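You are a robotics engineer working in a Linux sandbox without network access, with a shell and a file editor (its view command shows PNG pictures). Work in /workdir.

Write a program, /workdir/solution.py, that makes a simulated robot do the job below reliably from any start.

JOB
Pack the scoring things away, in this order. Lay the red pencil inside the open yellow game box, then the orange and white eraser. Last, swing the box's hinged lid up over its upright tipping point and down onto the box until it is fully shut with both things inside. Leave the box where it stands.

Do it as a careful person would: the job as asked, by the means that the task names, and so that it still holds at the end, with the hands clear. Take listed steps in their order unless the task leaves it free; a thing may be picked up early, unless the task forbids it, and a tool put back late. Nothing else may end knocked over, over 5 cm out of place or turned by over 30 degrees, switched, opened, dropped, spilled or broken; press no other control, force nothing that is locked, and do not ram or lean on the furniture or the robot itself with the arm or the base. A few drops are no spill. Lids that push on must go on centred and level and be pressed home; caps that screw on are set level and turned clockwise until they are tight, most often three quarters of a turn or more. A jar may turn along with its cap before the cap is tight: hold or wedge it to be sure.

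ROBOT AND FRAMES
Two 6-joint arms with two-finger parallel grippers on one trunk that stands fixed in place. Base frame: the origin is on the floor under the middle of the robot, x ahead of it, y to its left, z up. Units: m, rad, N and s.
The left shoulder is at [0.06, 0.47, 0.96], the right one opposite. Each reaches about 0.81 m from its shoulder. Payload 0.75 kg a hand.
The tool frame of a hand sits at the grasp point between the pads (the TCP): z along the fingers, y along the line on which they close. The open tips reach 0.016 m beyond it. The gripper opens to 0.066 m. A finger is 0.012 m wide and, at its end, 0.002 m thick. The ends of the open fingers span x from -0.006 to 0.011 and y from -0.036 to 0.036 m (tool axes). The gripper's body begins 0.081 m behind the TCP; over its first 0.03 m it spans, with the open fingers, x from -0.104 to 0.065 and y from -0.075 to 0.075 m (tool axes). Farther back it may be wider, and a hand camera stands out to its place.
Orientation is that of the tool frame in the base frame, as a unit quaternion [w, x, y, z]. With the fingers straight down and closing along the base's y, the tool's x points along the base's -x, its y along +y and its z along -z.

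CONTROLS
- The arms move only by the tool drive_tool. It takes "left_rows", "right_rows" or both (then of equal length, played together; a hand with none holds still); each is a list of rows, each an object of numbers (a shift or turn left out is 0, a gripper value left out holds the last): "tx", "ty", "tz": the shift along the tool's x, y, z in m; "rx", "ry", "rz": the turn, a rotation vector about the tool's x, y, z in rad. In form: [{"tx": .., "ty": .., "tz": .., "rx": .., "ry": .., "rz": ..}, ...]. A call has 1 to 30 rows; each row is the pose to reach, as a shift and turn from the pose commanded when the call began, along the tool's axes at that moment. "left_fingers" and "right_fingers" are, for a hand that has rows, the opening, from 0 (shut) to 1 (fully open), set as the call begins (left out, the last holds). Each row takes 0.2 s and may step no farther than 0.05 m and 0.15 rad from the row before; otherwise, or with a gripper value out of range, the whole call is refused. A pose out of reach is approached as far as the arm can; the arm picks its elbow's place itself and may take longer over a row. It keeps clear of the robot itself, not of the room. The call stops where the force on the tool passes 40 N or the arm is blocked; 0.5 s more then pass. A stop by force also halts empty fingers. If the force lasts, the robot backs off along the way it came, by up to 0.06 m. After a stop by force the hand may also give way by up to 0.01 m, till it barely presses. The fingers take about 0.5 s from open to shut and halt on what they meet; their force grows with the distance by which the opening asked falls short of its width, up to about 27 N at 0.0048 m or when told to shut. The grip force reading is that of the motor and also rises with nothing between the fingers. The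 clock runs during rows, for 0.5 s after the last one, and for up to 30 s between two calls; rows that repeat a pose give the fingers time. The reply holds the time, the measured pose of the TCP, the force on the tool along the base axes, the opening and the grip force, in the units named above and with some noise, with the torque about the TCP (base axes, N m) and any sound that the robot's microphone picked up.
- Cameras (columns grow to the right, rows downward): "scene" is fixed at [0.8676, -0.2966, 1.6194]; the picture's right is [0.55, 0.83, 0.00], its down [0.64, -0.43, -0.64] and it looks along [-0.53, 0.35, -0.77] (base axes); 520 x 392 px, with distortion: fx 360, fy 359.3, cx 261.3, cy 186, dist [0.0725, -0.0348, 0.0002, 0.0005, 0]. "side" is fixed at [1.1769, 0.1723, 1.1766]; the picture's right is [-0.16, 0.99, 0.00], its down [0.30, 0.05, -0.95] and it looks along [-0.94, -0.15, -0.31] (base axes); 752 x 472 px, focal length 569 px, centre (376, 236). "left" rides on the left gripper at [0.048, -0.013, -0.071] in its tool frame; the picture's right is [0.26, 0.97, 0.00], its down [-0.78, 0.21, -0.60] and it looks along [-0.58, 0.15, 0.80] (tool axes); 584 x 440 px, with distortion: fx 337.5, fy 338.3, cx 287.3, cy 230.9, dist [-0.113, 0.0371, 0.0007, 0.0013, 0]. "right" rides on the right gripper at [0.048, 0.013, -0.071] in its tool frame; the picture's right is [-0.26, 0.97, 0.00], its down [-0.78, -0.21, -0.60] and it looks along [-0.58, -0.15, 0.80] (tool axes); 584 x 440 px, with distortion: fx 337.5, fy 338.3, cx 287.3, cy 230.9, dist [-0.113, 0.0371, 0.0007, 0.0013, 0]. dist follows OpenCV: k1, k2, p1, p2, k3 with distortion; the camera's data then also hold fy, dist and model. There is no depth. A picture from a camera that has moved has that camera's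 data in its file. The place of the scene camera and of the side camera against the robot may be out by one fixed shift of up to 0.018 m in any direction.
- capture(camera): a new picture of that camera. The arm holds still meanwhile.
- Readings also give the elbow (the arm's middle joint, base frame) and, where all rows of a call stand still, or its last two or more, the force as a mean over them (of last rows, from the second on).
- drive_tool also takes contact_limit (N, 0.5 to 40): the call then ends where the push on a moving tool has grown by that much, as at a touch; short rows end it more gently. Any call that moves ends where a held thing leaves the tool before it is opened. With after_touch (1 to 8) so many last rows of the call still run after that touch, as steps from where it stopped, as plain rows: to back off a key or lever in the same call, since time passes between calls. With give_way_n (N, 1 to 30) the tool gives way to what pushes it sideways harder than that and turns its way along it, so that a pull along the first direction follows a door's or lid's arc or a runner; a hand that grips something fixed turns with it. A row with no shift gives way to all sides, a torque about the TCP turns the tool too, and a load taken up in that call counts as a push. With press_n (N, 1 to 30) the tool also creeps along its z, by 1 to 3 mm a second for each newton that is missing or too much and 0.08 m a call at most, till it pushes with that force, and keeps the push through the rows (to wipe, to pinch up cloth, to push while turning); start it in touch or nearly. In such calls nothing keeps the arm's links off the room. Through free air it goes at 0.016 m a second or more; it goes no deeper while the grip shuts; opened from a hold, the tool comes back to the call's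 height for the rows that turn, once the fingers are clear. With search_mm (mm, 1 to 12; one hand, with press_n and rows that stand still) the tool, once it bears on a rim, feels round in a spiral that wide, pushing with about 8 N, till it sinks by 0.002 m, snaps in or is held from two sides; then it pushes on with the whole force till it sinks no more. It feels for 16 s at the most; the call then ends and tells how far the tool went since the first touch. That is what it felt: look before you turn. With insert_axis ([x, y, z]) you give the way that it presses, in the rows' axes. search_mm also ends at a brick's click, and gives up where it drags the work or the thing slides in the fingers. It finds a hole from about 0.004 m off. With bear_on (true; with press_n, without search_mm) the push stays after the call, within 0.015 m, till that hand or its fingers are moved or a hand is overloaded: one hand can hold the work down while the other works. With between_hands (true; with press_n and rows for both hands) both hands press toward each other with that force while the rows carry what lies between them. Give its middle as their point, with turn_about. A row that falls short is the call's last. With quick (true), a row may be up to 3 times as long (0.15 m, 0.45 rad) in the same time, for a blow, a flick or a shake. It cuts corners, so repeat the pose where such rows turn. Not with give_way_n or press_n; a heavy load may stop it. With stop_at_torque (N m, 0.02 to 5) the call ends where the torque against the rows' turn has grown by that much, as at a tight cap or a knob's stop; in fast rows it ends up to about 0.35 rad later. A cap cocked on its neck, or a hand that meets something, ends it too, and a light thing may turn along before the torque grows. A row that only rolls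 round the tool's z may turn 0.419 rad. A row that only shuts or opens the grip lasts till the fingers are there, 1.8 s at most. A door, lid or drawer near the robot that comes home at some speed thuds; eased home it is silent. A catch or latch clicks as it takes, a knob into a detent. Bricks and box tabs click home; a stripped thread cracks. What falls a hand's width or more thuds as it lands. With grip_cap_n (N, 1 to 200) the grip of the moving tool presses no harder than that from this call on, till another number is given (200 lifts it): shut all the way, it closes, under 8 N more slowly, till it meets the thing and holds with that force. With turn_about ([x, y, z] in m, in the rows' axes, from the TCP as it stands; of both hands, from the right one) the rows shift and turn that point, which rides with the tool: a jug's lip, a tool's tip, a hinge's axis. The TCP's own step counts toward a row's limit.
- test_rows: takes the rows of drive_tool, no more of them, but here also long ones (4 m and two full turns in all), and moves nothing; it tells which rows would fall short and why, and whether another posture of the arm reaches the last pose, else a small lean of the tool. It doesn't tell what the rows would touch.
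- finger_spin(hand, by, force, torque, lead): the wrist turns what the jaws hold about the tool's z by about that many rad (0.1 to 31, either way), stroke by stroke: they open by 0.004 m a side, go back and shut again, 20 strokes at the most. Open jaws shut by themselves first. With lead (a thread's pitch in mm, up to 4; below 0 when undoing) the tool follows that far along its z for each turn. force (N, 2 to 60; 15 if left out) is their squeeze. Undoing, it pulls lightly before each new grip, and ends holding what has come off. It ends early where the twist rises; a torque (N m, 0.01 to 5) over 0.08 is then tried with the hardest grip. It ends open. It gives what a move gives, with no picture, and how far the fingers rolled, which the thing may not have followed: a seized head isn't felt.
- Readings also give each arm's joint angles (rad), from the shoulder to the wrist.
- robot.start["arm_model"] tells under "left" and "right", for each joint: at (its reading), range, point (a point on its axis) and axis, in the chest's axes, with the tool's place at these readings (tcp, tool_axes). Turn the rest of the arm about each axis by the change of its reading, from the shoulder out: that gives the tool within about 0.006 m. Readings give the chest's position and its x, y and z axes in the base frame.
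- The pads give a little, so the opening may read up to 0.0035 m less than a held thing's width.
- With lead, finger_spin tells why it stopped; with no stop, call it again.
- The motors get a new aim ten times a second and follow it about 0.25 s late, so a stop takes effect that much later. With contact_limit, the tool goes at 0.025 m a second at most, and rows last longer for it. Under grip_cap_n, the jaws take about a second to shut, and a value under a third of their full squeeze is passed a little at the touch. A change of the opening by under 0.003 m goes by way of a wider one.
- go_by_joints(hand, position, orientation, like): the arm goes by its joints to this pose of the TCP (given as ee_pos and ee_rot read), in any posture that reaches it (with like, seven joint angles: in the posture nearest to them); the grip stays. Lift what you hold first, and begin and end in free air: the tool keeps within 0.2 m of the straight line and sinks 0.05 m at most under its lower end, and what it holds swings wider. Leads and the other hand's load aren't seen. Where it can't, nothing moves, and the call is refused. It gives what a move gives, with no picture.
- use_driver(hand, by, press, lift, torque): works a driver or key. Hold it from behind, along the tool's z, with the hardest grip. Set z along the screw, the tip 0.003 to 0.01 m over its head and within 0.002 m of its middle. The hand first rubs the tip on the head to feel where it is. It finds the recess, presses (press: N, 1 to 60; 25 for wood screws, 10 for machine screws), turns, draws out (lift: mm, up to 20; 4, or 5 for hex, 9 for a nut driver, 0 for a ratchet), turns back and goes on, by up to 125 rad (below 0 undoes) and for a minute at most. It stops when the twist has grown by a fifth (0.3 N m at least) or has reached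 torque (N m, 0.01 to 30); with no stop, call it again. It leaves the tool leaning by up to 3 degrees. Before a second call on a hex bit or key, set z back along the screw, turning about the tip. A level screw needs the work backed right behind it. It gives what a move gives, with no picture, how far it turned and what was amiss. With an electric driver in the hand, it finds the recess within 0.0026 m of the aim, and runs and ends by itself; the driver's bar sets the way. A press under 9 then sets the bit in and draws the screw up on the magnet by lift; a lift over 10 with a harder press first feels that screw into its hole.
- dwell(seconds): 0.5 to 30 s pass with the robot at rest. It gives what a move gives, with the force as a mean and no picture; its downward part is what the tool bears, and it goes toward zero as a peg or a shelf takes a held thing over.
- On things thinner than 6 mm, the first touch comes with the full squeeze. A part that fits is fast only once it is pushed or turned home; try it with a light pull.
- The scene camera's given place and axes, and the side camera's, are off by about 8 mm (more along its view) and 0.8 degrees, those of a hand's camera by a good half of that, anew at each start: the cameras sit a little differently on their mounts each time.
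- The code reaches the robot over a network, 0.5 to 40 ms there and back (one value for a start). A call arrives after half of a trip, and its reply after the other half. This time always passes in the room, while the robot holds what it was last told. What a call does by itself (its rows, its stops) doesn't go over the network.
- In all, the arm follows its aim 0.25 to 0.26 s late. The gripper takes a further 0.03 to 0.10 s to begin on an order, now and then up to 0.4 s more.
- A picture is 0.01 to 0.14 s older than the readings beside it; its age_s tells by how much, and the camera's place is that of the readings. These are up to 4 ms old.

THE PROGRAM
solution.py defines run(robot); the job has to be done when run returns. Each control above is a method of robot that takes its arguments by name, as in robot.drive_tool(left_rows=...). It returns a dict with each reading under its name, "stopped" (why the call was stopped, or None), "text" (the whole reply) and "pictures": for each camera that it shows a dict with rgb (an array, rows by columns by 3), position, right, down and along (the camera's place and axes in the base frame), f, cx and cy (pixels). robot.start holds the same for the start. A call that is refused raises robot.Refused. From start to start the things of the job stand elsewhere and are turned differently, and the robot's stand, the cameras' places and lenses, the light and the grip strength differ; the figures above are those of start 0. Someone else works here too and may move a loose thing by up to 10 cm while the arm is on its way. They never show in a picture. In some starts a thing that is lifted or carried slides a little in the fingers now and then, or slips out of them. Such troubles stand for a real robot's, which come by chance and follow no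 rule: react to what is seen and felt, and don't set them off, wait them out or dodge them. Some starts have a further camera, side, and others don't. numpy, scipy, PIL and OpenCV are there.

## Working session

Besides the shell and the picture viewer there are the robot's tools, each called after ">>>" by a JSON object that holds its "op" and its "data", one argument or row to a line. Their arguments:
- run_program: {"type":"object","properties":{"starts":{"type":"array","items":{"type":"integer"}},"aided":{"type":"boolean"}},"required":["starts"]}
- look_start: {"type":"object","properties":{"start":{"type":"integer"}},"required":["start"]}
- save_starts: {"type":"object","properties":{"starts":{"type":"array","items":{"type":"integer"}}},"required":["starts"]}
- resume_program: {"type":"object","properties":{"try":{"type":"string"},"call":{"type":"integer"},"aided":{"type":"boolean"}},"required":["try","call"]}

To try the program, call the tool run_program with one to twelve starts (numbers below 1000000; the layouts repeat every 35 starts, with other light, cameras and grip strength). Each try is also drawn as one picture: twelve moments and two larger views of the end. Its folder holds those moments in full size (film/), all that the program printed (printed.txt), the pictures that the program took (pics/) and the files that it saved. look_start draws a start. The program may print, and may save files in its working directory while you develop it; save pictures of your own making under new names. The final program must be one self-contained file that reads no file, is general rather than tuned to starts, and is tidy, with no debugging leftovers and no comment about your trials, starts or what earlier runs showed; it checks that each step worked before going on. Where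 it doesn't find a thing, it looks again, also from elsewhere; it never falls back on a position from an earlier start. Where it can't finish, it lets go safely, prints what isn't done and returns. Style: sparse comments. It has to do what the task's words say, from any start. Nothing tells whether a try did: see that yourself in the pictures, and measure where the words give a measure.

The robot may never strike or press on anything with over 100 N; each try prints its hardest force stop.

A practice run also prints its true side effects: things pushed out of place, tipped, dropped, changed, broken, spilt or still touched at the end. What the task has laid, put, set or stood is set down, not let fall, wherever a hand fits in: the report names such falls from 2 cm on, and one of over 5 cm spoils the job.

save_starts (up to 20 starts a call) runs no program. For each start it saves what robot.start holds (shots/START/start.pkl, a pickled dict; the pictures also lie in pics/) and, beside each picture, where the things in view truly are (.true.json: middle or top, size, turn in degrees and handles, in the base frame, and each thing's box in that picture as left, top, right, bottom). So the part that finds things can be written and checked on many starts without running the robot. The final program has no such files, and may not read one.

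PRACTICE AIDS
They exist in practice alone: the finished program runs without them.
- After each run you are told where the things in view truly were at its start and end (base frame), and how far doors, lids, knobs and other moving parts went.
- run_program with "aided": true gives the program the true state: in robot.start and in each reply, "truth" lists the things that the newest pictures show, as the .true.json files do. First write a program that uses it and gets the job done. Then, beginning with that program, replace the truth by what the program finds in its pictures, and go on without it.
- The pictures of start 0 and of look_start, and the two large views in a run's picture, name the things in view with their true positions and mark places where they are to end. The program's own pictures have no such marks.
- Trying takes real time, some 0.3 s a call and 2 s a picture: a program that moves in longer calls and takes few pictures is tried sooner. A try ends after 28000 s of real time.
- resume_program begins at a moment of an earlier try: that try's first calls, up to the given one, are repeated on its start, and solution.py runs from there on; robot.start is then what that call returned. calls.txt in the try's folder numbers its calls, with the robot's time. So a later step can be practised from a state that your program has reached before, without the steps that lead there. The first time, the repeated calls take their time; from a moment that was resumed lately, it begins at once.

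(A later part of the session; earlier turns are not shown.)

>>> {"op": "run_program", "data": {
  "starts": [33,7,0,29]
}}

```text
start 33: the program ran to its end; ended at 1165 s after 447 calls; force stops 0; side effects: none; picture: runs/011_start33/film.png
truly, at the start (base frame, m): pencil middle [0.49, -0.336, 0.744], turned -81.0 degrees; game box top [0.457, -0.031, 0.743], turned 13.0 degrees; eraser middle [0.407, 0.173, 0.746], turned 100.0 degrees; game box lid middle [0.395, 0.228, 0.85], turned to 150.0 degrees (shut 0.0, open 150.0)
truly, at the end (base frame, m): pencil middle [0.49, -0.336, 0.744], turned -81.0 degrees; game box top [0.46, -0.025, 0.743], turned 10.0 degrees; eraser middle [0.407, 0.173, 0.746], turned 100.0 degrees; game box lid middle [0.412, 0.237, 0.85], turned to 150.0 degrees (shut 0.0, open 150.0); yellow-backed silver whale card middle [0.353, -0.647, 0.746]; yellow-backed red crane card middle [0.352, -0.648, 0.745]; yellow-backed speckled hen card middle [0.351, -0.65, 0.744]; yellow-backed starfish card middle [0.356, -0.653, 0.742]; yellow-backed dark blue hen card middle [0.355, -0.654, 0.741]
truly, parts that move: game box lid turns from 0 (shut) to 150 (open) degrees: 150 at the start, 99.4 to 150 on the way, 150 at the end
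 -0.213, 1.753, -0.408, 0.946, -1.58]] -> route(c0.44 n52) 
#418 t1084 observe [left] -> fit(68 0.62 n213)  box 0.438 0.112 280.7 lid 100.0 c161
#418 t1084 believed [pencil, left] -> [] 
#418 t1084 route [[0.3, -0.34, 1.585, 0.0, 1.6, 0.0]] -> route(c0.61 n74) 
#419 t1089 route [[0.087, 0.053, 1.572, 0.219, 1.866, -0.507]] -> route(c0.31 n36) 
#421 t1093 observe [right] -> fit(46 0.84 n84)  box 0.438 0.112 280.7 lid 100.0 c162
#421 t1093 believed [pencil, right] -> [] 
#421 t1093 route [[-0.3, -0.34, 1.585, 0.0, 1.6, 0.0]] -> route(c0.30 n35) 
#422 t1098 route [[-0.118, -0.334, 1.959, -0.26, 0.852, -2.093]] -> route(c0.38 n45) 
#424 t1102 observe [left] -> fit(24 0.69 n62)  box 0.438 0.112 280.7 lid 100.0 c163
#424 t1102 believed [pencil, left] -> [] 
#424 t1102 route [[-0.403, -0.008, 1.455, -0.374, 1.093, -2.53]] -> route(c0.31 n36) 
#426 t1105 observe [left] -> fit(82 0.61 n271)  box 0.439 0.112 280.6 lid 99.9 c164
#426 t1105 believed [pencil, left] -> [] 
#426 t1105 route [[0.3, -0.34, 1.585, 0.0, 1.6, 0.0]] -> route(c0.49 n59) 
#427 t1112 route [[-0.409, 0.081, 1.609, 0.635, 1.214, 2.249]] -> route(c0.34 n40) 
#429 t1118 observe [right] -> fit(145 0.82 n279)  box 0.439 0.112 280.6 lid 99.9 c165
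#429 t1118 believed [pencil, right] -> [] 
#429 t1118 route [[0.108, 0.323, 1.421, 0.943, 1.383, 1.671]] -> route(c0.33 n39) 
#431 t1122 observe [right] -> fit(126 0.81 n247)  box 0.439 0.112 280.6 lid 100.0 c166
#431 t1122 believed [pencil, right] -> [(0.503 -0.399 0.740 99) s0.45 v0.58] 
#431 t1122 locate [pencil] -> None 
#431 t1122 best_swing [2.6180] -> [left, swing(c0.79 e-1 f-1 [[1.74, 0.49, 0.24, 0.2], [2.62, 0.49, -0.24, 0.24]])] 
#431 t1122 route [[-0.3, -0.34, 1.585, 0.0, 1.6, 0.0]] -> route(c0.45 n54) 
#432 t1128 route [[-0.726, 0.061, 0.995, -0.364, 1.88, -1.136]] -> route(c0.63 n77) 
#434 t1132 observe [left] -> fit(70 0.53 n303)  box 0.439 0.112 280.6 lid 99.9 c167
#434 t1132 best_swing [2.6180] -> [left, swing(c0.79 e-1 f-1 [[1.74, 0.49, 0.24, 0.2], [2.62, 0.49, -0.24, 0.24]])] 
#435 t1133 route [[-1.386, 0.053, 2.067, 1.245, 1.129, 0.962]] -> route(c0.76 n84) 
#438 t1142 observe [left] -> fit(76 0.70 n188)  box 0.439 0.112 280.6 lid 99.9 c168
#446 t1156 find_lid [[scene, side]] -> True  box 0.438 0.113 280.4 lid 149.9 c170
#446 t1156 swing [2.6180] -> None 
Not done: the pencil, the eraser, the lid (the pencil is not in the box).
#446 t1156 route [[0.3, -0.34, 1.585, 0.0, 1.6, 0.0]] -> route(c1.01 n121) 
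END t 1165.1 calls 447 pics 171 cpu 231

start 7: the program ran to its end; ended at 367 s after 204 calls; force stops 1, the hardest at 42 N; side effects: none; picture: runs/011_start7/film.png
truly, at the start (base frame, m): pencil middle [0.319, -0.337, 0.744], turned -59.0 degrees; game box top [0.445, 0.021, 0.743], turned 32.0 degrees; eraser middle [0.32, 0.265, 0.746], turned -1.0 degrees; game box lid middle [0.303, 0.246, 0.85], turned to 150.0 degrees (shut 0.0, open 150.0)
truly, at the end (base frame, m): pencil middle [0.424, -0.007, 0.748], turned -56.0 degrees; game box top [0.454, 0.022, 0.743], turned 33.0 degrees; eraser middle [0.44, 0.082, 0.75], turned 124.0 degrees; game box lid middle [0.457, 0.017, 0.777], turned to -0.0 degrees (shut 0.0, open 150.0); yellow-backed silver whale card middle [0.353, -0.646, 0.746]; yellow-backed red crane card middle [0.353, -0.648, 0.745]; yellow-backed speckled hen card middle [0.352, -0.65, 0.744]; yellow-backed starfish card middle [0.357, -0.653, 0.742]; yellow-backed dark blue hen card middle [0.356, -0.654, 0.741]
truly, parts that move: game box lid turns from 0 (shut) to 150 (open) degrees: 150 at the start, -0 to 150 on the way, -0 at the end; dial turns from 0 (shut) to 355 (open) degrees: 0 at the start, 0 to 0 on the way, 0 at the end
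asp(c1.03 pitch -10 open 0.050)] 
#136 t233 route [[-0.243, 0.625, 1.593, -0.207, 0.971, 1.903]] -> route(c0.73 n67) 
#138 t238 observe [left] -> fit(76 0.69 n196)  box 0.374 0.139 302.4 lid 149.5 c027
#138 t238 sightings [left, eraser, [0.494, 0.327, 0.74], [0.1700, 0.1700]] -> [(0.494 0.326 0.740 60) s0.81 v1.00] 
#148 t249 touch_down [0.7400] -> 0.7407 
#148 t249 settle [left, 0.7400] -> 0.0007 
#150 t252 pick [left, eraser, (0.494 0.327 0.740 64), grasp(c1.03 pitch -10 open 0.050)] -> (0.002 0.000 0.017 180) 
#150 t252 place [eraser, (0.002 0.000 0.017 180), [-0.244, 0.636, 1.572, -0.212, 0.995, 1.96]] -> place(c0.64 (0.441 0.075 0.744 -58)) 
#150 t252 route [[-0.79, 0.741, 1.298, -0.046, 0.933, 0.24], arr] -> route(c0.68 n49) 
#161 t269 touch_down [0.7440] -> 0.7495 
#163 t272 lay [left, eraser, (0.494 0.327 0.740 64), (0.002 0.000 0.017 180)] -> True 
#163 t272 route [[-0.76, 0.587, 0.976, -0.463, 1.558, -1.138]] -> route(c0.40 n31) 
#165 t276 observe [left] -> fit(73 0.78 n151)  box 0.374 0.139 302.4 lid 149.5 c028
#165 t276 believed [eraser, left] -> [(0.442 0.072 0.744 120) s0.86 v1.00] 
#165 t276 locate [eraser] -> (0.442 0.072 0.744 120) 
#165 t276 best_swing [0] -> [right, swing(c0.94 e-1 f-1 [[2.61, 0.49, -0.49, 0.2], [0.11, 0.63, 0.49, 0.24]])] 
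#165 t276 best_swing [0] -> [right, swing(c0.94 e-1 f-1 [[2.61, 0.49, -0.49, 0.2], [0.11, 0.63, 0.49, 0.24]])] 
#165 t276 route [[0.3, -0.34, 1.585, 0.0, 1.6, 0.0]] -> route(c0.75 n91) 
#166 t283 route [[1.558, -0.008, 1.441, -0.256, 0.877, 2.485]] -> route(c1.02 n125) 
#168 t288 observe [right] -> fit(135 0.88 n236)  box 0.375 0.139 302.5 lid 149.6 c029
#168 t288 best_swing [0] -> [right, swing(c0.95 e-1 f-1 [[2.61, 0.49, -0.49, 0.2], [0.11, 0.63, 0.49, 0.24]])] 
#169 t289 route [[1.504, 0.655, 1.431, -1.529, 0.393, -2.267]] -> route(c0.60 n73) 
#173 t305 observe [right] -> fit(49 0.80 n99)  box 0.374 0.139 302.4 lid 149.6 c030
   #181 g/swing/follow/send heard: click
#183 t334 find_lid [[scene, side]] -> True  box 0.376 0.136 302.9 lid -0.9 c032
#183 t334 swing [0] -> None 
#183 t334 route [[0.716, 0.857, 0.92, -0.041, 1.168, 0.205]] -> route(c0.79 n75) 
#199 t358 touch_down [0.7770, 2] -> 0.7787 
#201 t361 route [[0.862, 0.495, 1.03, -0.095, 1.665, -0.064]] -> route(c0.26 n28) 
#203 t363 observe [right] -> fit(73 0.70 n197)  box 0.377 0.136 303.1 lid -4.0 c033
#203 t363 press [] -> True 
#203 t363 route [[-0.3, -0.34, 1.585, 0.0, 1.6, 0.0]] -> route(c0.75 n91) 
END t 367.2 calls 204 pics 34 cpu 45

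start 0: the program ran to its end; ended at 141 s after 77 calls; force stops 0; side effects: none; picture: runs/011_start0/film.png
truly, at the start (base frame, m): pencil middle [0.521, -0.299, 0.744], turned -90.0 degrees; game box top [0.475, -0.082, 0.743], turned 87.0 degrees; eraser middle [0.543, 0.094, 0.746], turned -127.0 degrees; game box lid middle [0.209, -0.066, 0.85], turned to 150.0 degrees (shut 0.0, open 150.0)
truly, at the end (base frame, m): pencil middle [0.468, -0.127, 0.748], turned -3.0 degrees; game box top [0.475, -0.088, 0.743], turned 86.0 degrees; eraser middle [0.614, 0.096, 0.746], turned -130.0 degrees; game box lid middle [0.209, -0.07, 0.85], turned to 150.0 degrees (shut 0.0, open 150.0); yellow-backed silver whale card middle [0.403, -0.596, 0.746]; yellow-backed red crane card middle [0.403, -0.598, 0.745]; yellow-backed golden moth card middle [0.401, -0.597, 0.744]; yellow-backed speckled hen card middle [0.402, -0.6, 0.744]; yellow-backed turtle card middle [0.396, -0.601, 0.741]; yellow-backed starfish card middle [0.407, -0.603, 0.742]; yellow-backed dark blue hen card middle [0.406, -0.604, 0.741]
truly, parts that move: game box lid turns from 0 (shut) to 150 (open) degrees: 150 at the start, 150 to 150 on the way, 150 at the end
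 can get at the eraser
#62 t113 route [[-0.553, 0.663, 0.913, 0.107, 1.462, 1.099]] -> route(c0.20 n23) 
#64 t116 observe [left] -> fit(83 0.80 n165)  box 0.336 -0.076 -3.3 lid 150.3 c015
#64 t116 believed [eraser, left] -> [(0.622 0.110 0.740 -130) s0.90 v1.00] 
#64 t116 locate [eraser] -> (0.622 0.110 0.740 -130) 
eraser: no hand can get at the eraser
#64 t116 route [[-0.697, 0.628, 1.009, 0.521, 1.076, 1.805]] -> route(c0.18 n20) 
#66 t120 observe [left] -> fit(38 0.80 n77)  box 0.336 -0.076 -3.3 lid 150.3 c016
#66 t120 believed [eraser, left] -> [(0.623 0.111 0.740 52) s0.93 v1.00] 
#66 t120 locate [eraser] -> (0.623 0.111 0.740 52) 
eraser: no hand can get at the eraser
#66 t120 route [[-0.741, 0.629, 0.985, 0.564, 1.11, 1.88]] -> route(c0.06 n5) 
#68 t122 observe [left] -> fit(27 0.70 n68)  box 0.336 -0.077 -3.3 lid 150.3 c017
#68 t122 believed [eraser, left] -> [(0.623 0.111 0.740 -130) s0.93 v1.00] 
#68 t122 locate [eraser] -> (0.623 0.111 0.740 -130) 
eraser: no hand can get at the eraser
#68 t122 route [[-0.818, 0.531, 1.164, 0.607, 1.376, 0.999]] -> route(c0.16 n18) 
#70 t126 observe [left] -> fit(68 0.86 n122)  box 0.336 -0.077 -3.3 lid 150.3 c018
#70 t126 believed [eraser, left] -> [(0.625 0.110 0.740 52) s0.90 v1.00] 
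#70 t126 locate [eraser] -> (0.625 0.110 0.740 52) 
eraser: no hand can get at the eraser
#70 t126 route [[-0.839, 0.693, 0.96, 0.589, 1.444, 1.192]] -> route(c0.14 n15) 
#72 t128 observe [left] -> fit(52 0.83 n101)  box 0.336 -0.077 -3.3 lid 150.3 c019
#72 t128 believed [eraser, left] -> [(0.625 0.110 0.740 52) s0.88 v1.00] 
#72 t128 locate [eraser] -> (0.625 0.110 0.740 52) 
eraser: no hand can get at the eraser
#72 t128 route [[-0.786, 0.654, 0.987, 0.197, 1.467, 0.21]] -> route(c0.14 n16) 
#74 t131 observe [left] -> fit(64 0.87 n113)  box 0.337 -0.077 -3.3 lid 150.3 c020
#74 t131 believed [eraser, left] -> [(0.626 0.110 0.740 52) s0.81 v0.93] 
#74 t131 locate [eraser] -> (0.626 0.110 0.740 52) 
eraser: no hand can get at the eraser
#74 t131 route [[-0.377, 0.57, 1.1, -0.637, 1.142, -0.837]] -> route(c0.31 n36) 
#76 t136 observe [left] -> fit(41 0.82 n79)  box 0.336 -0.078 -3.2 lid 150.3 c021
#76 t136 believed [eraser, left] -> [(0.623 0.108 0.740 -130) s0.90 v1.00] 
#76 t136 locate [eraser] -> (0.623 0.108 0.740 -130) 
eraser: no hand can get at the eraser
Not done: the eraser, the lid (the eraser is not in the box).
#76 t136 route [[0.3, -0.34, 1.585, 0.0, 1.6, 0.0]] -> route(c0.61 n74) 
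END t 140.8 calls 77 pics 22 cpu 26

start 29: the program ran to its end; ended at 239 s after 127 calls; force stops 0; side effects: none; picture: runs/011_start29/film.png
truly, at the start (base frame, m): pencil middle [0.506, -0.201, 0.744], turned -81.0 degrees; game box top [0.47, 0.12, 0.743], turned 143.0 degrees; eraser middle [0.397, 0.33, 0.746], turned -25.0 degrees; game box lid middle [0.311, -0.093, 0.85], turned to 150.0 degrees (shut 0.0, open 150.0); yellow-backed silver whale card middle [0.403, -0.496, 0.746]; yellow-backed red crane card middle [0.403, -0.498, 0.745]; yellow-backed golden moth card middle [0.401, -0.497, 0.744]; yellow-backed night moth card middle [0.4, -0.497, 0.743]; yellow-backed speckled hen card middle [0.402, -0.5, 0.744]; yellow-backed sand crab card middle [0.398, -0.499, 0.742]; yellow-backed turtle card middle [0.396, -0.501, 0.741]; yellow-backed purple crab card middle [0.394, -0.499, 0.74]; yellow-backed starfish card middle [0.407, -0.503, 0.742]; yellow-backed dark blue hen card middle [0.406, -0.504, 0.741]; blue-backed golden carp card middle [0.405, -0.602, 0.746]; blue-backed grey heron card middle [0.408, -0.594, 0.744]
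truly, at the end (base frame, m): game box top [0.467, 0.114, 0.743], turned 142.0 degrees; game box lid middle [0.471, 0.118, 0.777], turned to -0.0 degrees (shut 0.0, open 150.0); blue-backed golden carp card middle [0.405, -0.602, 0.746]; blue-backed golden pheasant card middle [0.407, -0.603, 0.745]; blue-backed green carp card middle [0.408, -0.598, 0.745]; blue-backed grey heron card middle [0.408, -0.594, 0.744]; yellow-backed silver whale card middle [0.403, -0.496, 0.746]; blue-backed brown snail card middle [0.408, -0.606, 0.744]; blue-backed green snail card middle [0.406, -0.592, 0.742]; blue-backed yellow fish card middle [0.404, -0.609, 0.742]; yellow-backed starfish card middle [0.407, -0.503, 0.742]
truly, parts that move: game box lid turns from 0 (shut) to 150 (open) degrees: 150 at the start, -0 to 150 on the way, -0 at the end
0] 
#55 t103 locate [eraser] -> (0.391 0.342 0.740 156) 
#55 t103 choose [eraser, (0.391 0.342 0.740 156)] -> [2.5978, left, grasp(c0.92 pitch 10 open 0.050)] 
#56 t105 route [[-0.374, 0.456, 1.918, 0.01, 0.941, 0.038]] -> route(c0.52 n40) 
#58 t107 observe [left] -> None  box 0.388 0.015 52.8 lid 148.8 c013
#58 t107 sightings [left, eraser, [0.39, 0.342, 0.74], [0.1700, 0.1700]] -> [(0.397 0.341 0.740 -28) s0.96 v1.00] 
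#68 t118 touch_down [0.7400] -> 0.7420 
#68 t118 settle [left, 0.7400] -> 0.0020 
#70 t121 pick [left, eraser, (0.391 0.342 0.740 156), grasp(c0.92 pitch 10 open 0.050)] -> (0.002 0.000 0.017 -180) 
#70 t121 place [eraser, (0.002 0.000 0.017 -180), [-0.379, 0.467, 1.891, 0.015, 0.952, 0.103]] -> place(c0.58 (0.520 0.153 0.744 98)) 
#70 t121 route [[-0.549, 0.808, 1.171, -0.155, 1.057, -2.187], arr] -> route(c0.70 n53) 
#86 t144 touch_down [0.7440] -> 0.7434 
#88 t147 lay [left, eraser, (0.391 0.342 0.740 156), (0.002 0.000 0.017 -180)] -> True 
#88 t147 route [[-0.389, 0.388, 1.27, -0.447, 1.174, -1.974]] -> route(c0.35 n29) 
#90 t149 observe [left] -> fit(109 0.82 n214)  box 0.387 0.015 52.9 lid 148.8 c014
#90 t149 believed [eraser, left] -> [(0.517 0.150 0.744 102) s0.60 v1.00] 
#90 t149 locate [eraser] -> (0.517 0.150 0.744 102) 
#90 t149 best_swing [0] -> [left, swing(c0.94 e1 f-1 [[2.6, 0.49, -0.24, 0.2], [0.11, 0.63, 0.49, 0.24]])] 
#90 t149 best_swing [0] -> [left, swing(c0.94 e1 f-1 [[2.6, 0.49, -0.24, 0.2], [0.11, 0.63, 0.49, 0.24]])] 
#90 t149 route [[-1.573, 0.147, 1.054, 0.16, 1.443, -2.163]] -> route(c0.65 n79) 
#92 t155 observe [left] -> fit(158 0.78 n335)  box 0.387 0.013 53.0 lid 148.9 c015
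#92 t155 best_swing [0] -> [left, swing(c0.95 e1 f-1 [[2.6, 0.49, -0.24, 0.2], [0.11, 0.63, 0.49, 0.24]])] 
#93 t157 route [[-1.55, 0.323, 2.055, 1.89, 0.607, 1.822]] -> route(c0.63 n77) 
#96 t170 observe [left] -> fit(37 0.85 n72)  box 0.387 0.012 53.0 lid 149.0 c016
   #104 g/swing/follow/send heard: click
#106 t195 find_lid [[scene, side]] -> True  box 0.383 0.008 52.1 lid 0.6 c018
#106 t195 swing [0] -> None 
#106 t195 route [[-0.526, 0.665, 1.279, 0.117, 1.027, -0.578]] -> route(c0.85 n86) 
#121 t220 touch_down [0.7770, 2] -> 0.7792 
#123 t223 route [[-0.588, 0.632, 0.788, 0.229, 1.608, 2.591]] -> route(c0.42 n46) 
#125 t229 observe [left] -> fit(70 0.69 n193)  box 0.385 0.007 52.0 lid -0.3 c019
#125 t229 press [] -> True 
#125 t229 route [[0.3, -0.34, 1.585, 0.0, 1.6, 0.0]] -> route(c0.75 n91) 
END t 238.7 calls 127 pics 20 cpu 28
```

```bash
cd /workdir; head -70 runs/011_start0/printed.txt | cut -c1-200; echo ------; head -60 runs/011_start33/printed.txt | cut -c1-200
```

```text
#4 t5 find_box [[scene, side]] -> True  box 0.328 -0.080 -2.9 lid 150.4 c001
#6 t5 observe [scene] -> fit(201 0.83 n382)  box 0.328 -0.081 -2.9 lid 150.1 c003
#6 t5 observe [side] -> fit(195 0.76 n420)  box 0.329 -0.081 -2.9 lid 150.4 c003
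#6 t5 believed [pencil, scene] -> [(0.515 -0.300 0.740 90) s0.88 v1.00] 
#6 t5 believed [pencil, side] -> [(0.514 -0.304 0.740 90) s0.75 v1.00] 
#6 t5 route [[-0.073, 0.355, 1.66, 0.931, 1.286, 1.344]] -> route(c0.42 n51) 
#8 t16 observe [right] -> fit(133 0.84 n247)  box 0.328 -0.076 -3.0 lid 150.3 c004
#8 t16 believed [pencil, right] -> [(0.517 -0.297 0.740 90) s0.87 v1.00] 
#8 t16 locate [pencil] -> (0.517 -0.297 0.740 90) 
#8 t16 choose [pencil, (0.517 -0.297 0.740 90)] -> [2.6225, right, grasp(c0.77 pitch -0 open 0.036)] 
#9 t18 route [[0.367, 0.691, 1.454, 0.0, 0.996, -1.204]] -> route(c0.66 n59) 
#12 t27 observe [right] -> fit(21 0.76 n49)  box 0.332 -0.074 -3.0 lid 150.3 c005
#12 t27 sightings [right, pencil, [0.517, -0.297, 0.74], [0.1700, 0.1700]] -> [(0.523 -0.291 0.740 90) s0.48 v0.84] 
#24 t39 touch_down [0.7400] -> 0.7395 
#24 t39 settle [right, 0.7400] -> -0.0005 
#26 t42 pick [right, pencil, (0.517 -0.297 0.740 90), grasp(c0.77 pitch -0 open 0.036)] -> (0.002 0.000 0.016 180) 
#26 t42 place [pencil, (0.002 0.000 0.016 180), [0.363, 0.709, 1.411, 0.002, 1.018, -1.209]] -> place(c0.45 (0.469 -0.125 0.744 177)) 
#26 t42 route [[0.703, 0.803, 1.17, 0.0, 1.169, -2.385], arr] -> route(c1.07 n38) 
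#39 t60 touch_down [0.7440] -> 0.7438 
#41 t64 lay [right, pencil, (0.517 -0.297 0.740 90), (0.002 0.000 0.016 180)] -> True 
#41 t64 route [[0.961, 0.676, 0.86, -0.455, 1.903, -1.408]] -> route(c0.44 n34) 
#43 t67 observe [right] -> fit(93 0.79 n193)  box 0.334 -0.073 -3.1 lid 150.3 c006
#43 t67 believed [pencil, right] -> [(0.464 -0.123 0.744 179) s0.57 v0.75] 
#43 t67 locate [pencil] -> (0.464 -0.123 0.744 179) 
#43 t67 route [[-0.3, -0.34, 1.585, 0.0, 1.6, 0.0]] -> route(c0.86 n105) 
#46 t74 observe [scene] -> fit(195 0.82 n383)  box 0.334 -0.073 -3.2 lid 150.1 c008
#46 t74 observe [side] -> fit(187 0.76 n418)  box 0.335 -0.073 -3.3 lid 150.3 c008
#46 t74 believed [eraser, scene] -> [(0.545 0.110 0.740 54) s0.85 v1.00] 
#46 t74 believed [eraser, side] -> [(0.545 0.105 0.740 52) s0.74 v1.00] 
#46 t74 route [[-0.488, 0.353, 1.524, -0.114, 0.643, 2.691]] -> route(c0.62 n76) 
#49 t86 observe [left] -> fit(99 0.83 n193)  box 0.335 -0.076 -3.3 lid 150.3 c009
#49 t86 believed [eraser, left] -> [(0.548 0.106 0.740 54) s0.86 v1.00] 
#49 t86 locate [eraser] -> (0.548 0.106 0.740 54) 
#49 t86 choose [eraser, (0.548 0.106 0.740 54)] -> [2.6229, left, grasp(c3.29 pitch -0 open 0.050)] 
#50 t88 route [[-0.637, 0.992, 0.86, 0.002, 1.12, -1.58]] -> route(c0.80 n75) 
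#53 t96 observe [left] -> None  box 0.335 -0.076 -3.3 lid 150.3 c010
#53 t96 sightings [left, eraser, [0.548, 0.106, 0.74], [0.1700, 0.1700]] -> [] 
eraser: the eraser is not under the hand
#54 t98 route [[-0.867, 0.738, 0.824, 0.333, 1.701, 0.656]] -> route(c0.45 n42) 
#56 t104 observe [left] -> fit(85 0.83 n162)  box 0.336 -0.077 -3.3 lid 150.3 c011
#56 t104 believed [eraser, left] -> [(0.623 0.108 0.740 48) s0.68 v0.70] 
#56 t104 locate [eraser] -> (0.623 0.108 0.740 48) 
eraser: no hand can get at the eraser
#56 t104 route [[-0.517, 0.685, 0.855, 0.118, 1.389, 1.319]] -> route(c0.23 n26) 
#58 t108 observe [left] -> fit(86 0.79 n177)  box 0.336 -0.076 -3.3 lid 150.3 c012
#58 t108 believed [eraser, left] -> [(0.620 0.108 0.740 -134) s0.86 v1.00, (0.530 -0.473 0.740 86) s0.30 v0.53] 
#58 t108 locate [eraser] -> (0.620 0.108 0.740 -134) 
eraser: no hand can get at the eraser
#58 t108 route [[-0.671, 0.561, 0.945, 0.3, 1.51, 1.343]] -> route(c0.14 n15) 
#60 t110 observe [left] -> fit(134 0.81 n266)  box 0.336 -0.076 -3.3 lid 150.3 c013
#60 t110 believed [eraser, left] -> [(0.623 0.111 0.740 52) s0.92 v1.00] 
#60 t110 locate [eraser] -> (0.623 0.111 0.740 52) 
eraser: no hand can get at the eraser
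#60 t110 route [[-0.797, 0.546, 1.169, 0.351, 1.38, 0.635]] -> route(c0.15 n17) 
#62 t113 observe [left] -> fit(86 0.84 n161)  box 0.336 -0.076 -3.3 lid 150.3 c014
#62 t113 believed [eraser, left] -> [(0.625 0.110 0.740 52) s0.88 v1.00] 
#62 t113 locate [eraser] -> (0.625 0.110 0.740 52) 
eraser: no hand can get at the eraser
#62 t113 route [[-0.553, 0.663, 0.913, 0.107, 1.462, 1.099]] -> route(c0.20 n23) 
#64 t116 observe [left] -> fit(83 0.80 n165)  box 0.336 -0.076 -3.3 lid 150.3 c015
#64 t116 believed [eraser, left] -> [(0.622 0.110 0.740 -130) s0.90 v1.00] 
#64 t116 locate [eraser] -> (0.622 0.110 0.740 -130) 
eraser: no hand can get at the eraser
#64 t116 route [[-0.697, 0.628, 1.009, 0.521, 1.076, 1.805]] -> route(c0.18 n20) 
#66 t120 observe [left] -> fit(38 0.80 n77)  box 0.336 -0.076 -3.3 lid 150.3 c016
#66 t120 believed [eraser, left] -> [(0.623 0.111 0.740 52) s0.93 v1.00] 
#66 t120 locate [eraser] -> (0.623 0.111 0.740 52) 
eraser: no hand can get at the eraser
#66 t120 route [[-0.741, 0.629, 0.985, 0.564, 1.11, 1.88]] -> route(c0.06 n5) 
#68 t122 observe [left] -> fit(27 0.70 n68)  box 0.336 -0.077 -3.3 lid 150.3 c017
------
#4 t7 find_box [[scene, side]] -> True  box 0.435 0.100 284.4 lid 149.8 c001
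#6 t7 observe [scene] -> fit(223 0.84 n417)  box 0.436 0.100 284.3 lid 150.0 c003
#6 t7 observe [side] -> fit(181 0.77 n388)  box 0.435 0.100 284.3 lid 149.8 c003
#6 t7 believed [pencil, scene] -> [(0.508 -0.339 0.740 100) s0.84 v1.00] 
#6 t7 believed [pencil, side] -> [(0.503 -0.339 0.740 99) s0.59 v0.98] 
#6 t7 route [[-0.031, 0.113, 1.797, 0.687, 1.029, 1.655]] -> route(c0.37 n43) 
#8 t19 observe [right] -> fit(75 0.83 n145)  box 0.427 0.104 284.0 lid 149.8 c004
#8 t19 believed [pencil, right] -> [(0.492 -0.332 0.740 99) s0.82 v1.00] 
#8 t19 locate [pencil] -> (0.492 -0.332 0.740 99) 
#8 t19 choose [pencil, (0.492 -0.332 0.740 99)] -> [2.6153, right, grasp(c1.01 pitch -10 open 0.036)] 
#9 t21 route [[0.385, 0.618, 1.604, -0.206, 0.969, 1.921]] -> route(c0.59 n51) 
#11 t24 observe [right] -> None  box 0.427 0.104 284.0 lid 149.8 c005
#11 t24 sightings [right, pencil, [0.492, -0.332, 0.74], [0.1700, 0.1700]] -> [] 
pencil: the pencil is not under the hand
#12 t25 route [[0.354, 0.148, 1.566, -0.23, 1.474, -1.022]] -> route(c0.55 n45) 
#14 t31 observe [right] -> fit(63 0.84 n119)  box 0.424 0.107 283.8 lid 149.8 c006
#14 t31 believed [pencil, right] -> [(0.492 -0.327 0.740 99) s0.46 v1.00] 
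#14 t31 route [[0.379, 0.211, 1.55, -0.219, 1.437, -1.06]] -> route(c0.06 n6) 
#16 t33 observe [right] -> fit(68 0.84 n128)  box 0.424 0.107 283.8 lid 149.8 c007
#16 t33 believed [pencil, right] -> [(0.492 -0.327 0.740 99) s0.33 v1.00] 
#16 t33 route [[-0.3, -0.34, 1.585, 0.0, 1.6, 0.0]] -> route(c0.46 n55) 
#19 t38 observe [scene] -> fit(224 0.84 n417)  box 0.424 0.107 283.8 lid 150.0 c009
#19 t38 observe [side] -> fit(182 0.77 n388)  box 0.423 0.107 283.8 lid 149.9 c009
#19 t38 believed [pencil, scene] -> [(0.492 -0.335 0.740 99) s0.59 v1.00] 
#19 t38 believed [pencil, side] -> [(0.488 -0.336 0.740 98) s0.35 v0.99] 
#19 t38 route [[-0.165, -0.048, 2.06, 0.748, 0.836, 2.232]] -> route(c0.39 n46) 
#22 t48 observe [right] -> fit(112 0.72 n271)  box 0.426 0.108 283.9 lid 149.9 c010
#22 t48 believed [pencil, right] -> [(0.492 -0.327 0.740 99) s0.37 v0.79] 
#22 t48 route [[0.505, -0.014, 1.649, 0.444, 1.532, 0.341]] -> route(c0.46 n55) 
#24 t56 observe [right] -> fit(88 0.73 n207)  box 0.425 0.108 283.9 lid 149.9 c011
#24 t56 believed [pencil, right] -> [] 
#24 t56 route [[-0.3, -0.34, 1.585, 0.0, 1.6, 0.0]] -> route(c0.46 n56) 
#25 t60 route [[0.369, -0.166, 1.971, -0.846, 1.453, -0.619]] -> route(c0.25 n29) 
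#27 t64 observe [left] -> fit(49 0.77 n112)  box 0.427 0.105 283.7 lid 149.9 c012
#27 t64 believed [pencil, left] -> [] 
#27 t64 route [[0.738, -0.661, 2.28, -0.601, 1.668, 1.992]] -> route(c0.42 n50) 
#29 t70 observe [left] -> fit(154 0.68 n411)  box 0.428 0.106 283.7 lid 149.7 c013
#29 t70 believed [pencil, left] -> [] 
#29 t70 route [[0.3, -0.34, 1.585, 0.0, 1.6, 0.0]] -> route(c0.44 n53) 
#30 t77 route [[-0.058, -0.103, 1.7, 0.566, 1.32, 1.941]] -> route(c0.30 n35) 
#32 t81 observe [right] -> fit(70 0.74 n160)  box 0.428 0.106 283.7 lid 149.7 c014
#32 t81 believed [pencil, right] -> [] 
#32 t81 route [[-0.3, -0.34, 1.585, 0.0, 1.6, 0.0]] -> route(c0.29 n34) 
#33 t87 route [[0.018, -0.024, 1.585, -0.388, 1.422, 2.577]] -> route(c0.35 n41) 
#35 t92 observe [left] -> fit(144 0.79 n293)  box 0.428 0.105 283.7 lid 149.7 c015
#35 t92 believed [pencil, left] -> [] 
#35 t92 route [[0.119, 0.031, 1.382, -0.343, 1.658, 2.733]] -> route(c0.13 n14) 
#37 t95 observe [left] -> fit(137 0.77 n294)  box 0.428 0.105 283.7 lid 149.7 c016
#37 t95 believed [pencil, left] -> [] 
#37 t95 route [[-0.117, 0.211, 1.281, -0.106, 1.213, 2.464]] -> route(c0.21 n24) 
#39 t98 observe [left] -> fit(147 0.75 n331)  box 0.428 0.105 283.7 lid 149.7 c017
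#39 t98 believed [pencil, left] -> [] 
#39 t98 locate [pencil] -> None 
#39 t98 best_swing [1.7453] -> [left, swing(c0.78 e-1 f-1 [[2.61, 0.49, 0.0, 0.2], [1.75, 0.49, 0.24, 0.2]])] 
#39 t98 route [[-1.376, -0.754, 2.134, 0.773, 1.617, 0.935]] -> route(c0.88 n108) 
#41 t103 observe [left] -> fit(156 0.75 n347)  box 0.429 0.105 283.8 lid 149.7 c018
#41 t103 best_swing [1.7453] -> [left, swing(c0.77 e-1 f-1 [[2.61, 0.49, 0.0, 0.2], [1.75, 0.49, 0.24, 0.2]])] 
#42 t104 route [[-1.499, 0.133, 2.397, 1.149, 1.267, -0.459]] -> route(c0.47 n57) 
#44 t108 observe [left] -> fit(123 0.75 n273)  box 0.429 0.105 283.7 lid 149.7 c019
#52 t123 find_lid [[scene, side]] -> True  box 0.431 0.106 283.3 lid 99.4 c021
```

```bash
cd /workdir && head -130 runs/011_start7/printed.txt | grep -v " route " | cut -c1-250; echo ------; head -50 runs/011_start29/printed.txt | grep -v " route " | cut -c1-200
```

```text
#4 t5 find_box [[scene, side]] -> True  box 0.371 0.148 302.2 lid 149.7 c001
#6 t5 observe [scene] -> fit(208 0.85 n379)  box 0.372 0.148 302.2 lid 149.7 c003
#6 t5 observe [side] -> fit(189 0.88 n327)  box 0.372 0.148 302.2 lid 149.7 c003
#6 t5 believed [pencil, scene] -> [(0.314 -0.330 0.740 122) s0.86 v1.00] 
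#6 t5 believed [pencil, side] -> [(0.314 -0.323 0.740 122) s0.86 v1.00] 
#8 t14 observe [right] -> fit(34 0.78 n74)  box 0.372 0.145 302.2 lid 149.8 c004
#8 t14 believed [pencil, right] -> [(0.312 -0.335 0.740 122) s0.87 v1.00] 
#8 t14 locate [pencil] -> (0.312 -0.335 0.740 122) 
#8 t14 choose [pencil, (0.312 -0.335 0.740 122)] -> [2.6137, right, grasp(c1.71 pitch 20 open 0.036)] 
#11 t19 observe [right] -> None  box 0.372 0.145 302.2 lid 149.8 c005
#11 t19 sightings [right, pencil, [0.312, -0.334, 0.74], [0.1700, 0.1700]] -> [(0.325 -0.342 0.740 120) s0.78 v0.92, (0.314 -0.324 0.740 120) s0.63 v0.68] 
#21 t30 touch_down [0.7400] -> 0.7424 
#21 t30 settle [right, 0.7400] -> 0.0024 
   #22 g/pick/fingers/send stopped in row 1 (right hand): the force on the tool passed its limit at 42 N (the readings are from after the stop); the commanded pose is now the measured one
pencil: stopped in row 1 (right hand): the force on the tool passed its limit at 42 N (the readings are from after the stop); the commanded pose is now the measured one
#25 t35 observe [right] -> fit(22 0.79 n46)  box 0.373 0.143 302.3 lid 149.8 c006
#25 t35 believed [pencil, right] -> [(0.306 -0.333 0.740 123) s0.43 v0.59] 
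#28 t38 observe [scene] -> fit(210 0.85 n379)  box 0.374 0.143 302.3 lid 149.7 c008
#28 t38 observe [side] -> fit(188 0.88 n327)  box 0.374 0.143 302.3 lid 149.8 c008
#28 t38 believed [pencil, scene] -> [(0.311 -0.338 0.740 122) s0.79 v1.00] 
#28 t38 believed [pencil, side] -> [(0.311 -0.332 0.740 123) s0.87 v1.00] 
#30 t43 observe [right] -> fit(42 0.88 n73)  box 0.374 0.142 302.3 lid 149.8 c009
#30 t43 believed [pencil, right] -> [(0.312 -0.335 0.740 122) s0.66 v0.85] 
#30 t43 locate [pencil] -> (0.312 -0.335 0.740 122) 
#30 t43 choose [pencil, (0.312 -0.335 0.740 122)] -> [2.6144, right, grasp(c1.73 pitch 20 open 0.036)] 
#33 t48 observe [right] -> None  box 0.374 0.142 302.3 lid 149.8 c010
#33 t48 sightings [right, pencil, [0.312, -0.334, 0.74], [0.1700, 0.1700]] -> [(0.316 -0.341 0.740 122) s0.80 v0.93, (0.314 -0.338 0.740 122) s0.71 v0.75] 
#44 t60 touch_down [0.7400] -> 0.7404 
#44 t60 settle [right, 0.7400] -> 0.0004 
#46 t63 pick [right, pencil, (0.312 -0.335 0.740 122), grasp(c1.73 pitch 20 open 0.036)] -> (0.002 -0.000 0.017 -180) 
#46 t63 place [pencil, (0.002 -0.000 0.017 -180), [0.234, 0.272, 2.295, 0.503, 0.74, 0.859]] -> place(c1.29 (0.412 0.000 0.744 -58)) 
#59 t81 touch_down [0.7440] -> 0.7460 
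#61 t84 lay [right, pencil, (0.312 -0.335 0.740 122), (0.002 -0.000 0.017 -180)] -> True 
#64 t95 observe [left] -> fit(137 0.80 n276)  box 0.375 0.140 302.3 lid 149.8 c011
#64 t95 believed [pencil, left] -> [(0.416 -0.003 0.744 123) s0.53 v1.00] 
#64 t95 locate [pencil] -> (0.416 -0.003 0.744 123) 
#67 t101 observe [scene] -> fit(213 0.86 n379)  box 0.375 0.140 302.3 lid 149.7 c013
#67 t101 observe [side] -> fit(190 0.88 n327)  box 0.375 0.140 302.3 lid 149.8 c013
#67 t101 believed [eraser, scene] -> [] 
#67 t101 believed [eraser, side] -> [(0.308 0.269 0.740 4) s0.81 v1.00] 
#69 t105 observe [left] -> fit(80 0.69 n212)  box 0.373 0.138 302.4 lid 149.6 c014
#69 t105 believed [eraser, left] -> [(0.312 0.266 0.740 0) s0.89 v1.00] 
#69 t105 locate [eraser] -> (0.312 0.266 0.740 0) 
#69 t105 choose [eraser, (0.312 0.266 0.740 0)] -> [1.7453, left, grasp(c0.21 pitch -0 open 0.050)] 
#69 t105 best_swing [1.7453] -> [left, swing(c0.77 e-1 f-1 [[2.61, 0.49, 0.0, 0.2], [1.75, 0.49, 0.24, 0.2]])] 
#71 t111 observe [left] -> fit(175 0.79 n358)  box 0.374 0.138 302.4 lid 149.6 c015
#71 t111 best_swing [1.7453] -> [left, swing(c0.77 e-1 f-1 [[2.61, 0.49, 0.0, 0.2], [1.75, 0.49, 0.24, 0.2]])] 
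#75 t122 observe [left] -> fit(118 0.77 n256)  box 0.371 0.139 302.4 lid 149.7 c016
#83 t137 find_lid [[scene, side]] -> True  box 0.372 0.142 302.1 lid 99.7 c018
#83 t137 swing [1.7453] -> None 
#85 t142 observe [left] -> fit(46 0.74 n111)  box 0.372 0.140 302.3 lid 99.7 c019
#85 t142 believed [eraser, left] -> [(0.312 0.264 0.740 0) s0.85 v1.00] 
#85 t142 locate [eraser] -> (0.312 0.264 0.740 0) 
#85 t142 choose [eraser, (0.312 0.264 0.740 0)] -> [1.7395, left, grasp(c0.21 pitch -0 open 0.050)] 
#89 t152 observe [left] -> None  box 0.372 0.140 302.3 lid 99.7 c020
#89 t152 sightings [left, eraser, [0.312, 0.264, 0.74], [0.1700, 0.1700]] -> [(0.309 0.264 0.740 0) s0.93 v1.00] 
#101 t165 touch_down [0.7400] -> 0.7393 
#101 t165 settle [left, 0.7400] -> -0.0007 
#103 t168 pick [left, eraser, (0.312 0.264 0.740 0), grasp(c0.21 pitch -0 open 0.050)] -> (0.002 0.000 0.016 180) 
#103 t168 place [eraser, (0.002 0.000 0.016 180), [-0.689, 0.293, 2.191, -0.017, 0.657, -0.681]] -> place(cinf None) 
#103 t168 aside [eraser, (0.002 0.000 0.016 180), [0.312, 0.264, 0.74], [-0.689, 0.293, 2.191, -0.017, 0.657, -0.681]] -> place(c2.95 (0.492 0.324 0.740 60)) 
#115 t184 touch_down [0.7400] -> 0.7397 
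#117 t188 lay [left, eraser, (0.312 0.264 0.740 0), (0.002 0.000 0.016 180)] -> False 
#119 t191 observe [left] -> fit(22 0.59 n79)  box 0.372 0.140 302.2 lid 99.6 c021
#119 t191 believed [eraser, left] -> [(0.492 0.324 0.740 -118) s0.94 v1.00] 
#119 t191 locate [eraser] -> (0.492 0.324 0.740 -118) 
#119 t191 choose [eraser, (0.492 0.324 0.740 -118)] -> [2.6180, left, grasp(c1.04 pitch -10 open 0.050)] 
#119 t191 best_swing [2.6180] -> [left, swing(c0.77 e-1 f-1 [[1.74, 0.35, 0.24, 0.2], [2.62, 0.49, 0.0, 0.2]])] 
#122 t201 observe [left] -> fit(141 0.76 n305)  box 0.373 0.140 302.2 lid 99.4 c022
#122 t201 best_swing [2.6180] -> [left, swing(c0.79 e-1 f-1 [[1.74, 0.35, 0.24, 0.2], [2.62, 0.49, 0.0, 0.2]])] 
#125 t208 observe [left] -> fit(60 0.76 n134)  box 0.374 0.141 302.2 lid 99.4 c023
#133 t222 find_lid [[scene, side]] -> True  box 0.374 0.140 302.3 lid 149.5 c025
#133 t222 swing [2.6180] -> None 
#135 t231 observe [left] -> fit(22 0.75 n51)  box 0.374 0.139 302.3 lid 149.6 c026
#135 t231 believed [eraser, left] -> [(0.494 0.327 0.740 64) s0.81 v1.00] 
#135 t231 locate [eraser] -> (0.494 0.327 0.740 64) 
#135 t231 choose [eraser, (0.494 0.327 0.740 64)] -> [2.6105, left, grasp(c1.03 pitch -10 open 0.050)] 
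#138 t238 observe [left] -> fit(76 0.69 n196)  box 0.374 0.139 302.4 lid 149.5 c027
#138 t238 sightings [left, eraser, [0.494, 0.327, 0.74], [0.1700, 0.1700]] -> [(0.494 0.326 0.740 60) s0.81 v1.00] 
#148 t249 touch_down [0.7400] -> 0.7407 
#148 t249 settle [left, 0.7400] -> 0.0007 
#150 t252 pick [left, eraser, (0.494 0.327 0.740 64), grasp(c1.03 pitch -10 open 0.050)] -> (0.002 0.000 0.017 180) 
#150 t252 place [eraser, (0.002 0.000 0.017 180), [-0.244, 0.636, 1.572, -0.212, 0.995, 1.96]] -> place(c0.64 (0.441 0.075 0.744 -58)) 
#161 t269 touch_down [0.7440] -> 0.7495 
#163 t272 lay [left, eraser, (0.494 0.327 0.740 64), (0.002 0.000 0.017 180)] -> True 
#165 t276 observe [left] -> fit(73 0.78 n151)  box 0.374 0.139 302.4 lid 149.5 c028
#165 t276 believed [eraser, left] -> [(0.442 0.072 0.744 120) s0.86 v1.00] 
#165 t276 locate [eraser] -> (0.442 0.072 0.744 120) 
#165 t276 best_swing [0] -> [right, swing(c0.94 e-1 f-1 [[2.61, 0.49, -0.49, 0.2], [0.11, 0.63, 0.49, 0.24]])] 
#165 t276 best_swing [0] -> [right, swing(c0.94 e-1 f-1 [[2.61, 0.49, -0.49, 0.2], [0.11, 0.63, 0.49, 0.24]])] 
#168 t288 observe [right] -> fit(135 0.88 n236)  box 0.375 0.139 302.5 lid 149.6 c029
#168 t288 best_swing [0] -> [right, swing(c0.95 e-1 f-1 [[2.61, 0.49, -0.49, 0.2], [0.11, 0.63, 0.49, 0.24]])] 
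#173 t305 observe [right] -> fit(49 0.80 n99)  box 0.374 0.139 302.4 lid 149.6 c030
   #181 g/swing/follow/send heard: click
#183 t334 find_lid [[scene, side]] -> True  box 0.376 0.136 302.9 lid -0.9 c032
#183 t334 swing [0] -> None 
#199 t358 touch_down [0.7770, 2] -> 0.7787 
#203 t363 observe [right] -> fit(73 0.70 n197)  box 0.377 0.136 303.1 lid -4.0 c033
#203 t363 press [] -> True 
END t 367.2 calls 204 pics 34 cpu 45
------
#4 t5 find_box [[scene, side]] -> True  box 0.393 0.020 53.4 lid 148.8 c001
#6 t5 observe [scene] -> fit(206 0.84 n381)  box 0.394 0.020 53.4 lid 148.7 c003
#6 t5 observe [side] -> fit(210 0.82 n405)  box 0.394 0.020 53.4 lid 148.8 c003
#6 t5 believed [pencil, scene] -> [(0.511 -0.186 0.740 99) s0.86 v1.00] 
#6 t5 believed [pencil, side] -> [(0.516 -0.191 0.740 99) s0.79 v1.00] 
#8 t16 observe [right] -> fit(63 0.69 n172)  box 0.392 0.016 53.4 lid 148.8 c004
#8 t16 believed [pencil, right] -> [] 
#11 t26 observe [left] -> fit(128 0.76 n290)  box 0.392 0.013 53.3 lid 148.8 c005
#11 t26 believed [pencil, left] -> [] 
#14 t36 observe [right] -> fit(112 0.64 n345)  box 0.389 0.018 52.9 lid 148.7 c006
#14 t36 believed [pencil, right] -> [(0.497 -0.201 0.740 99) s0.69 v1.00, (0.296 0.282 0.740 82) s0.45 v0.58] 
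#16 t40 observe [right] -> fit(53 0.69 n139)  box 0.389 0.017 52.9 lid 148.8 c007
#16 t40 believed [pencil, right] -> [(0.506 -0.195 0.740 99) s0.67 v1.00] 
#16 t40 locate [pencil] -> (0.506 -0.195 0.740 99) 
#16 t40 choose [pencil, (0.506 -0.195 0.740 99)] -> [2.5965, right, grasp(c4.48 pitch -20 open 0.036)] 
#20 t50 observe [right] -> fit(80 0.76 n182)  box 0.387 0.016 52.8 lid 148.8 c008
#20 t50 sightings [right, pencil, [0.506, -0.195, 0.74], [0.1700, 0.1700]] -> [(0.508 -0.195 0.740 99) s0.51 v0.70] 
#31 t62 touch_down [0.7400] -> 0.7414 
#31 t62 settle [right, 0.7400] -> 0.0014 
#33 t65 pick [right, pencil, (0.506 -0.195 0.740 99), grasp(c4.48 pitch -20 open 0.036)] -> (0.003 -0.000 0.017 -180) 
#33 t65 place [pencil, (0.003 -0.000 0.017 -180), [0.42, 0.755, 1.37, 0.407, 0.961, -1.532]] -> place(c3.81 (0.442 0.087 0.744 98)) 
#45 t81 touch_down [0.7440] -> 0.7467 
#47 t84 lay [right, pencil, (0.506 -0.195 0.740 99), (0.003 -0.000 0.017 -180)] -> True 
#50 t93 observe [left] -> fit(134 0.80 n266)  box 0.387 0.015 52.8 lid 148.8 c009
#50 t93 believed [pencil, left] -> [(0.452 0.090 0.744 98) s0.77 v1.00] 
#50 t93 locate [pencil] -> (0.452 0.090 0.744 98) 
#53 t98 observe [scene] -> fit(199 0.83 n381)  box 0.387 0.015 52.8 lid 148.8 c011
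#53 t98 observe [side] -> fit(204 0.81 n405)  box 0.387 0.015 52.9 lid 148.8 c011
#53 t98 believed [eraser, scene] -> [(0.388 0.348 0.740 154) s0.69 v1.00] 
#53 t98 believed [eraser, side] -> [(0.391 0.342 0.740 -22) s0.94 v1.00] 
#55 t103 observe [left] -> fit(125 0.80 n253)  box 0.388 0.015 52.8 lid 148.8 c012
#55 t103 believed [eraser, left] -> [(0.391 0.342 0.740 156) s0.88 v1.00] 
#55 t103 locate [eraser] -> (0.391 0.342 0.740 156) 
#55 t103 choose [eraser, (0.391 0.342 0.740 156)] -> [2.5978, left, grasp(c0.92 pitch 10 open 0.050)] 
#58 t107 observe [left] -> None  box 0.388 0.015 52.8 lid 148.8 c013
#58 t107 sightings [left, eraser, [0.39, 0.342, 0.74], [0.1700, 0.1700]] -> [(0.397 0.341 0.740 -28) s0.96 v1.00] 
#68 t118 touch_down [0.7400] -> 0.7420 
```

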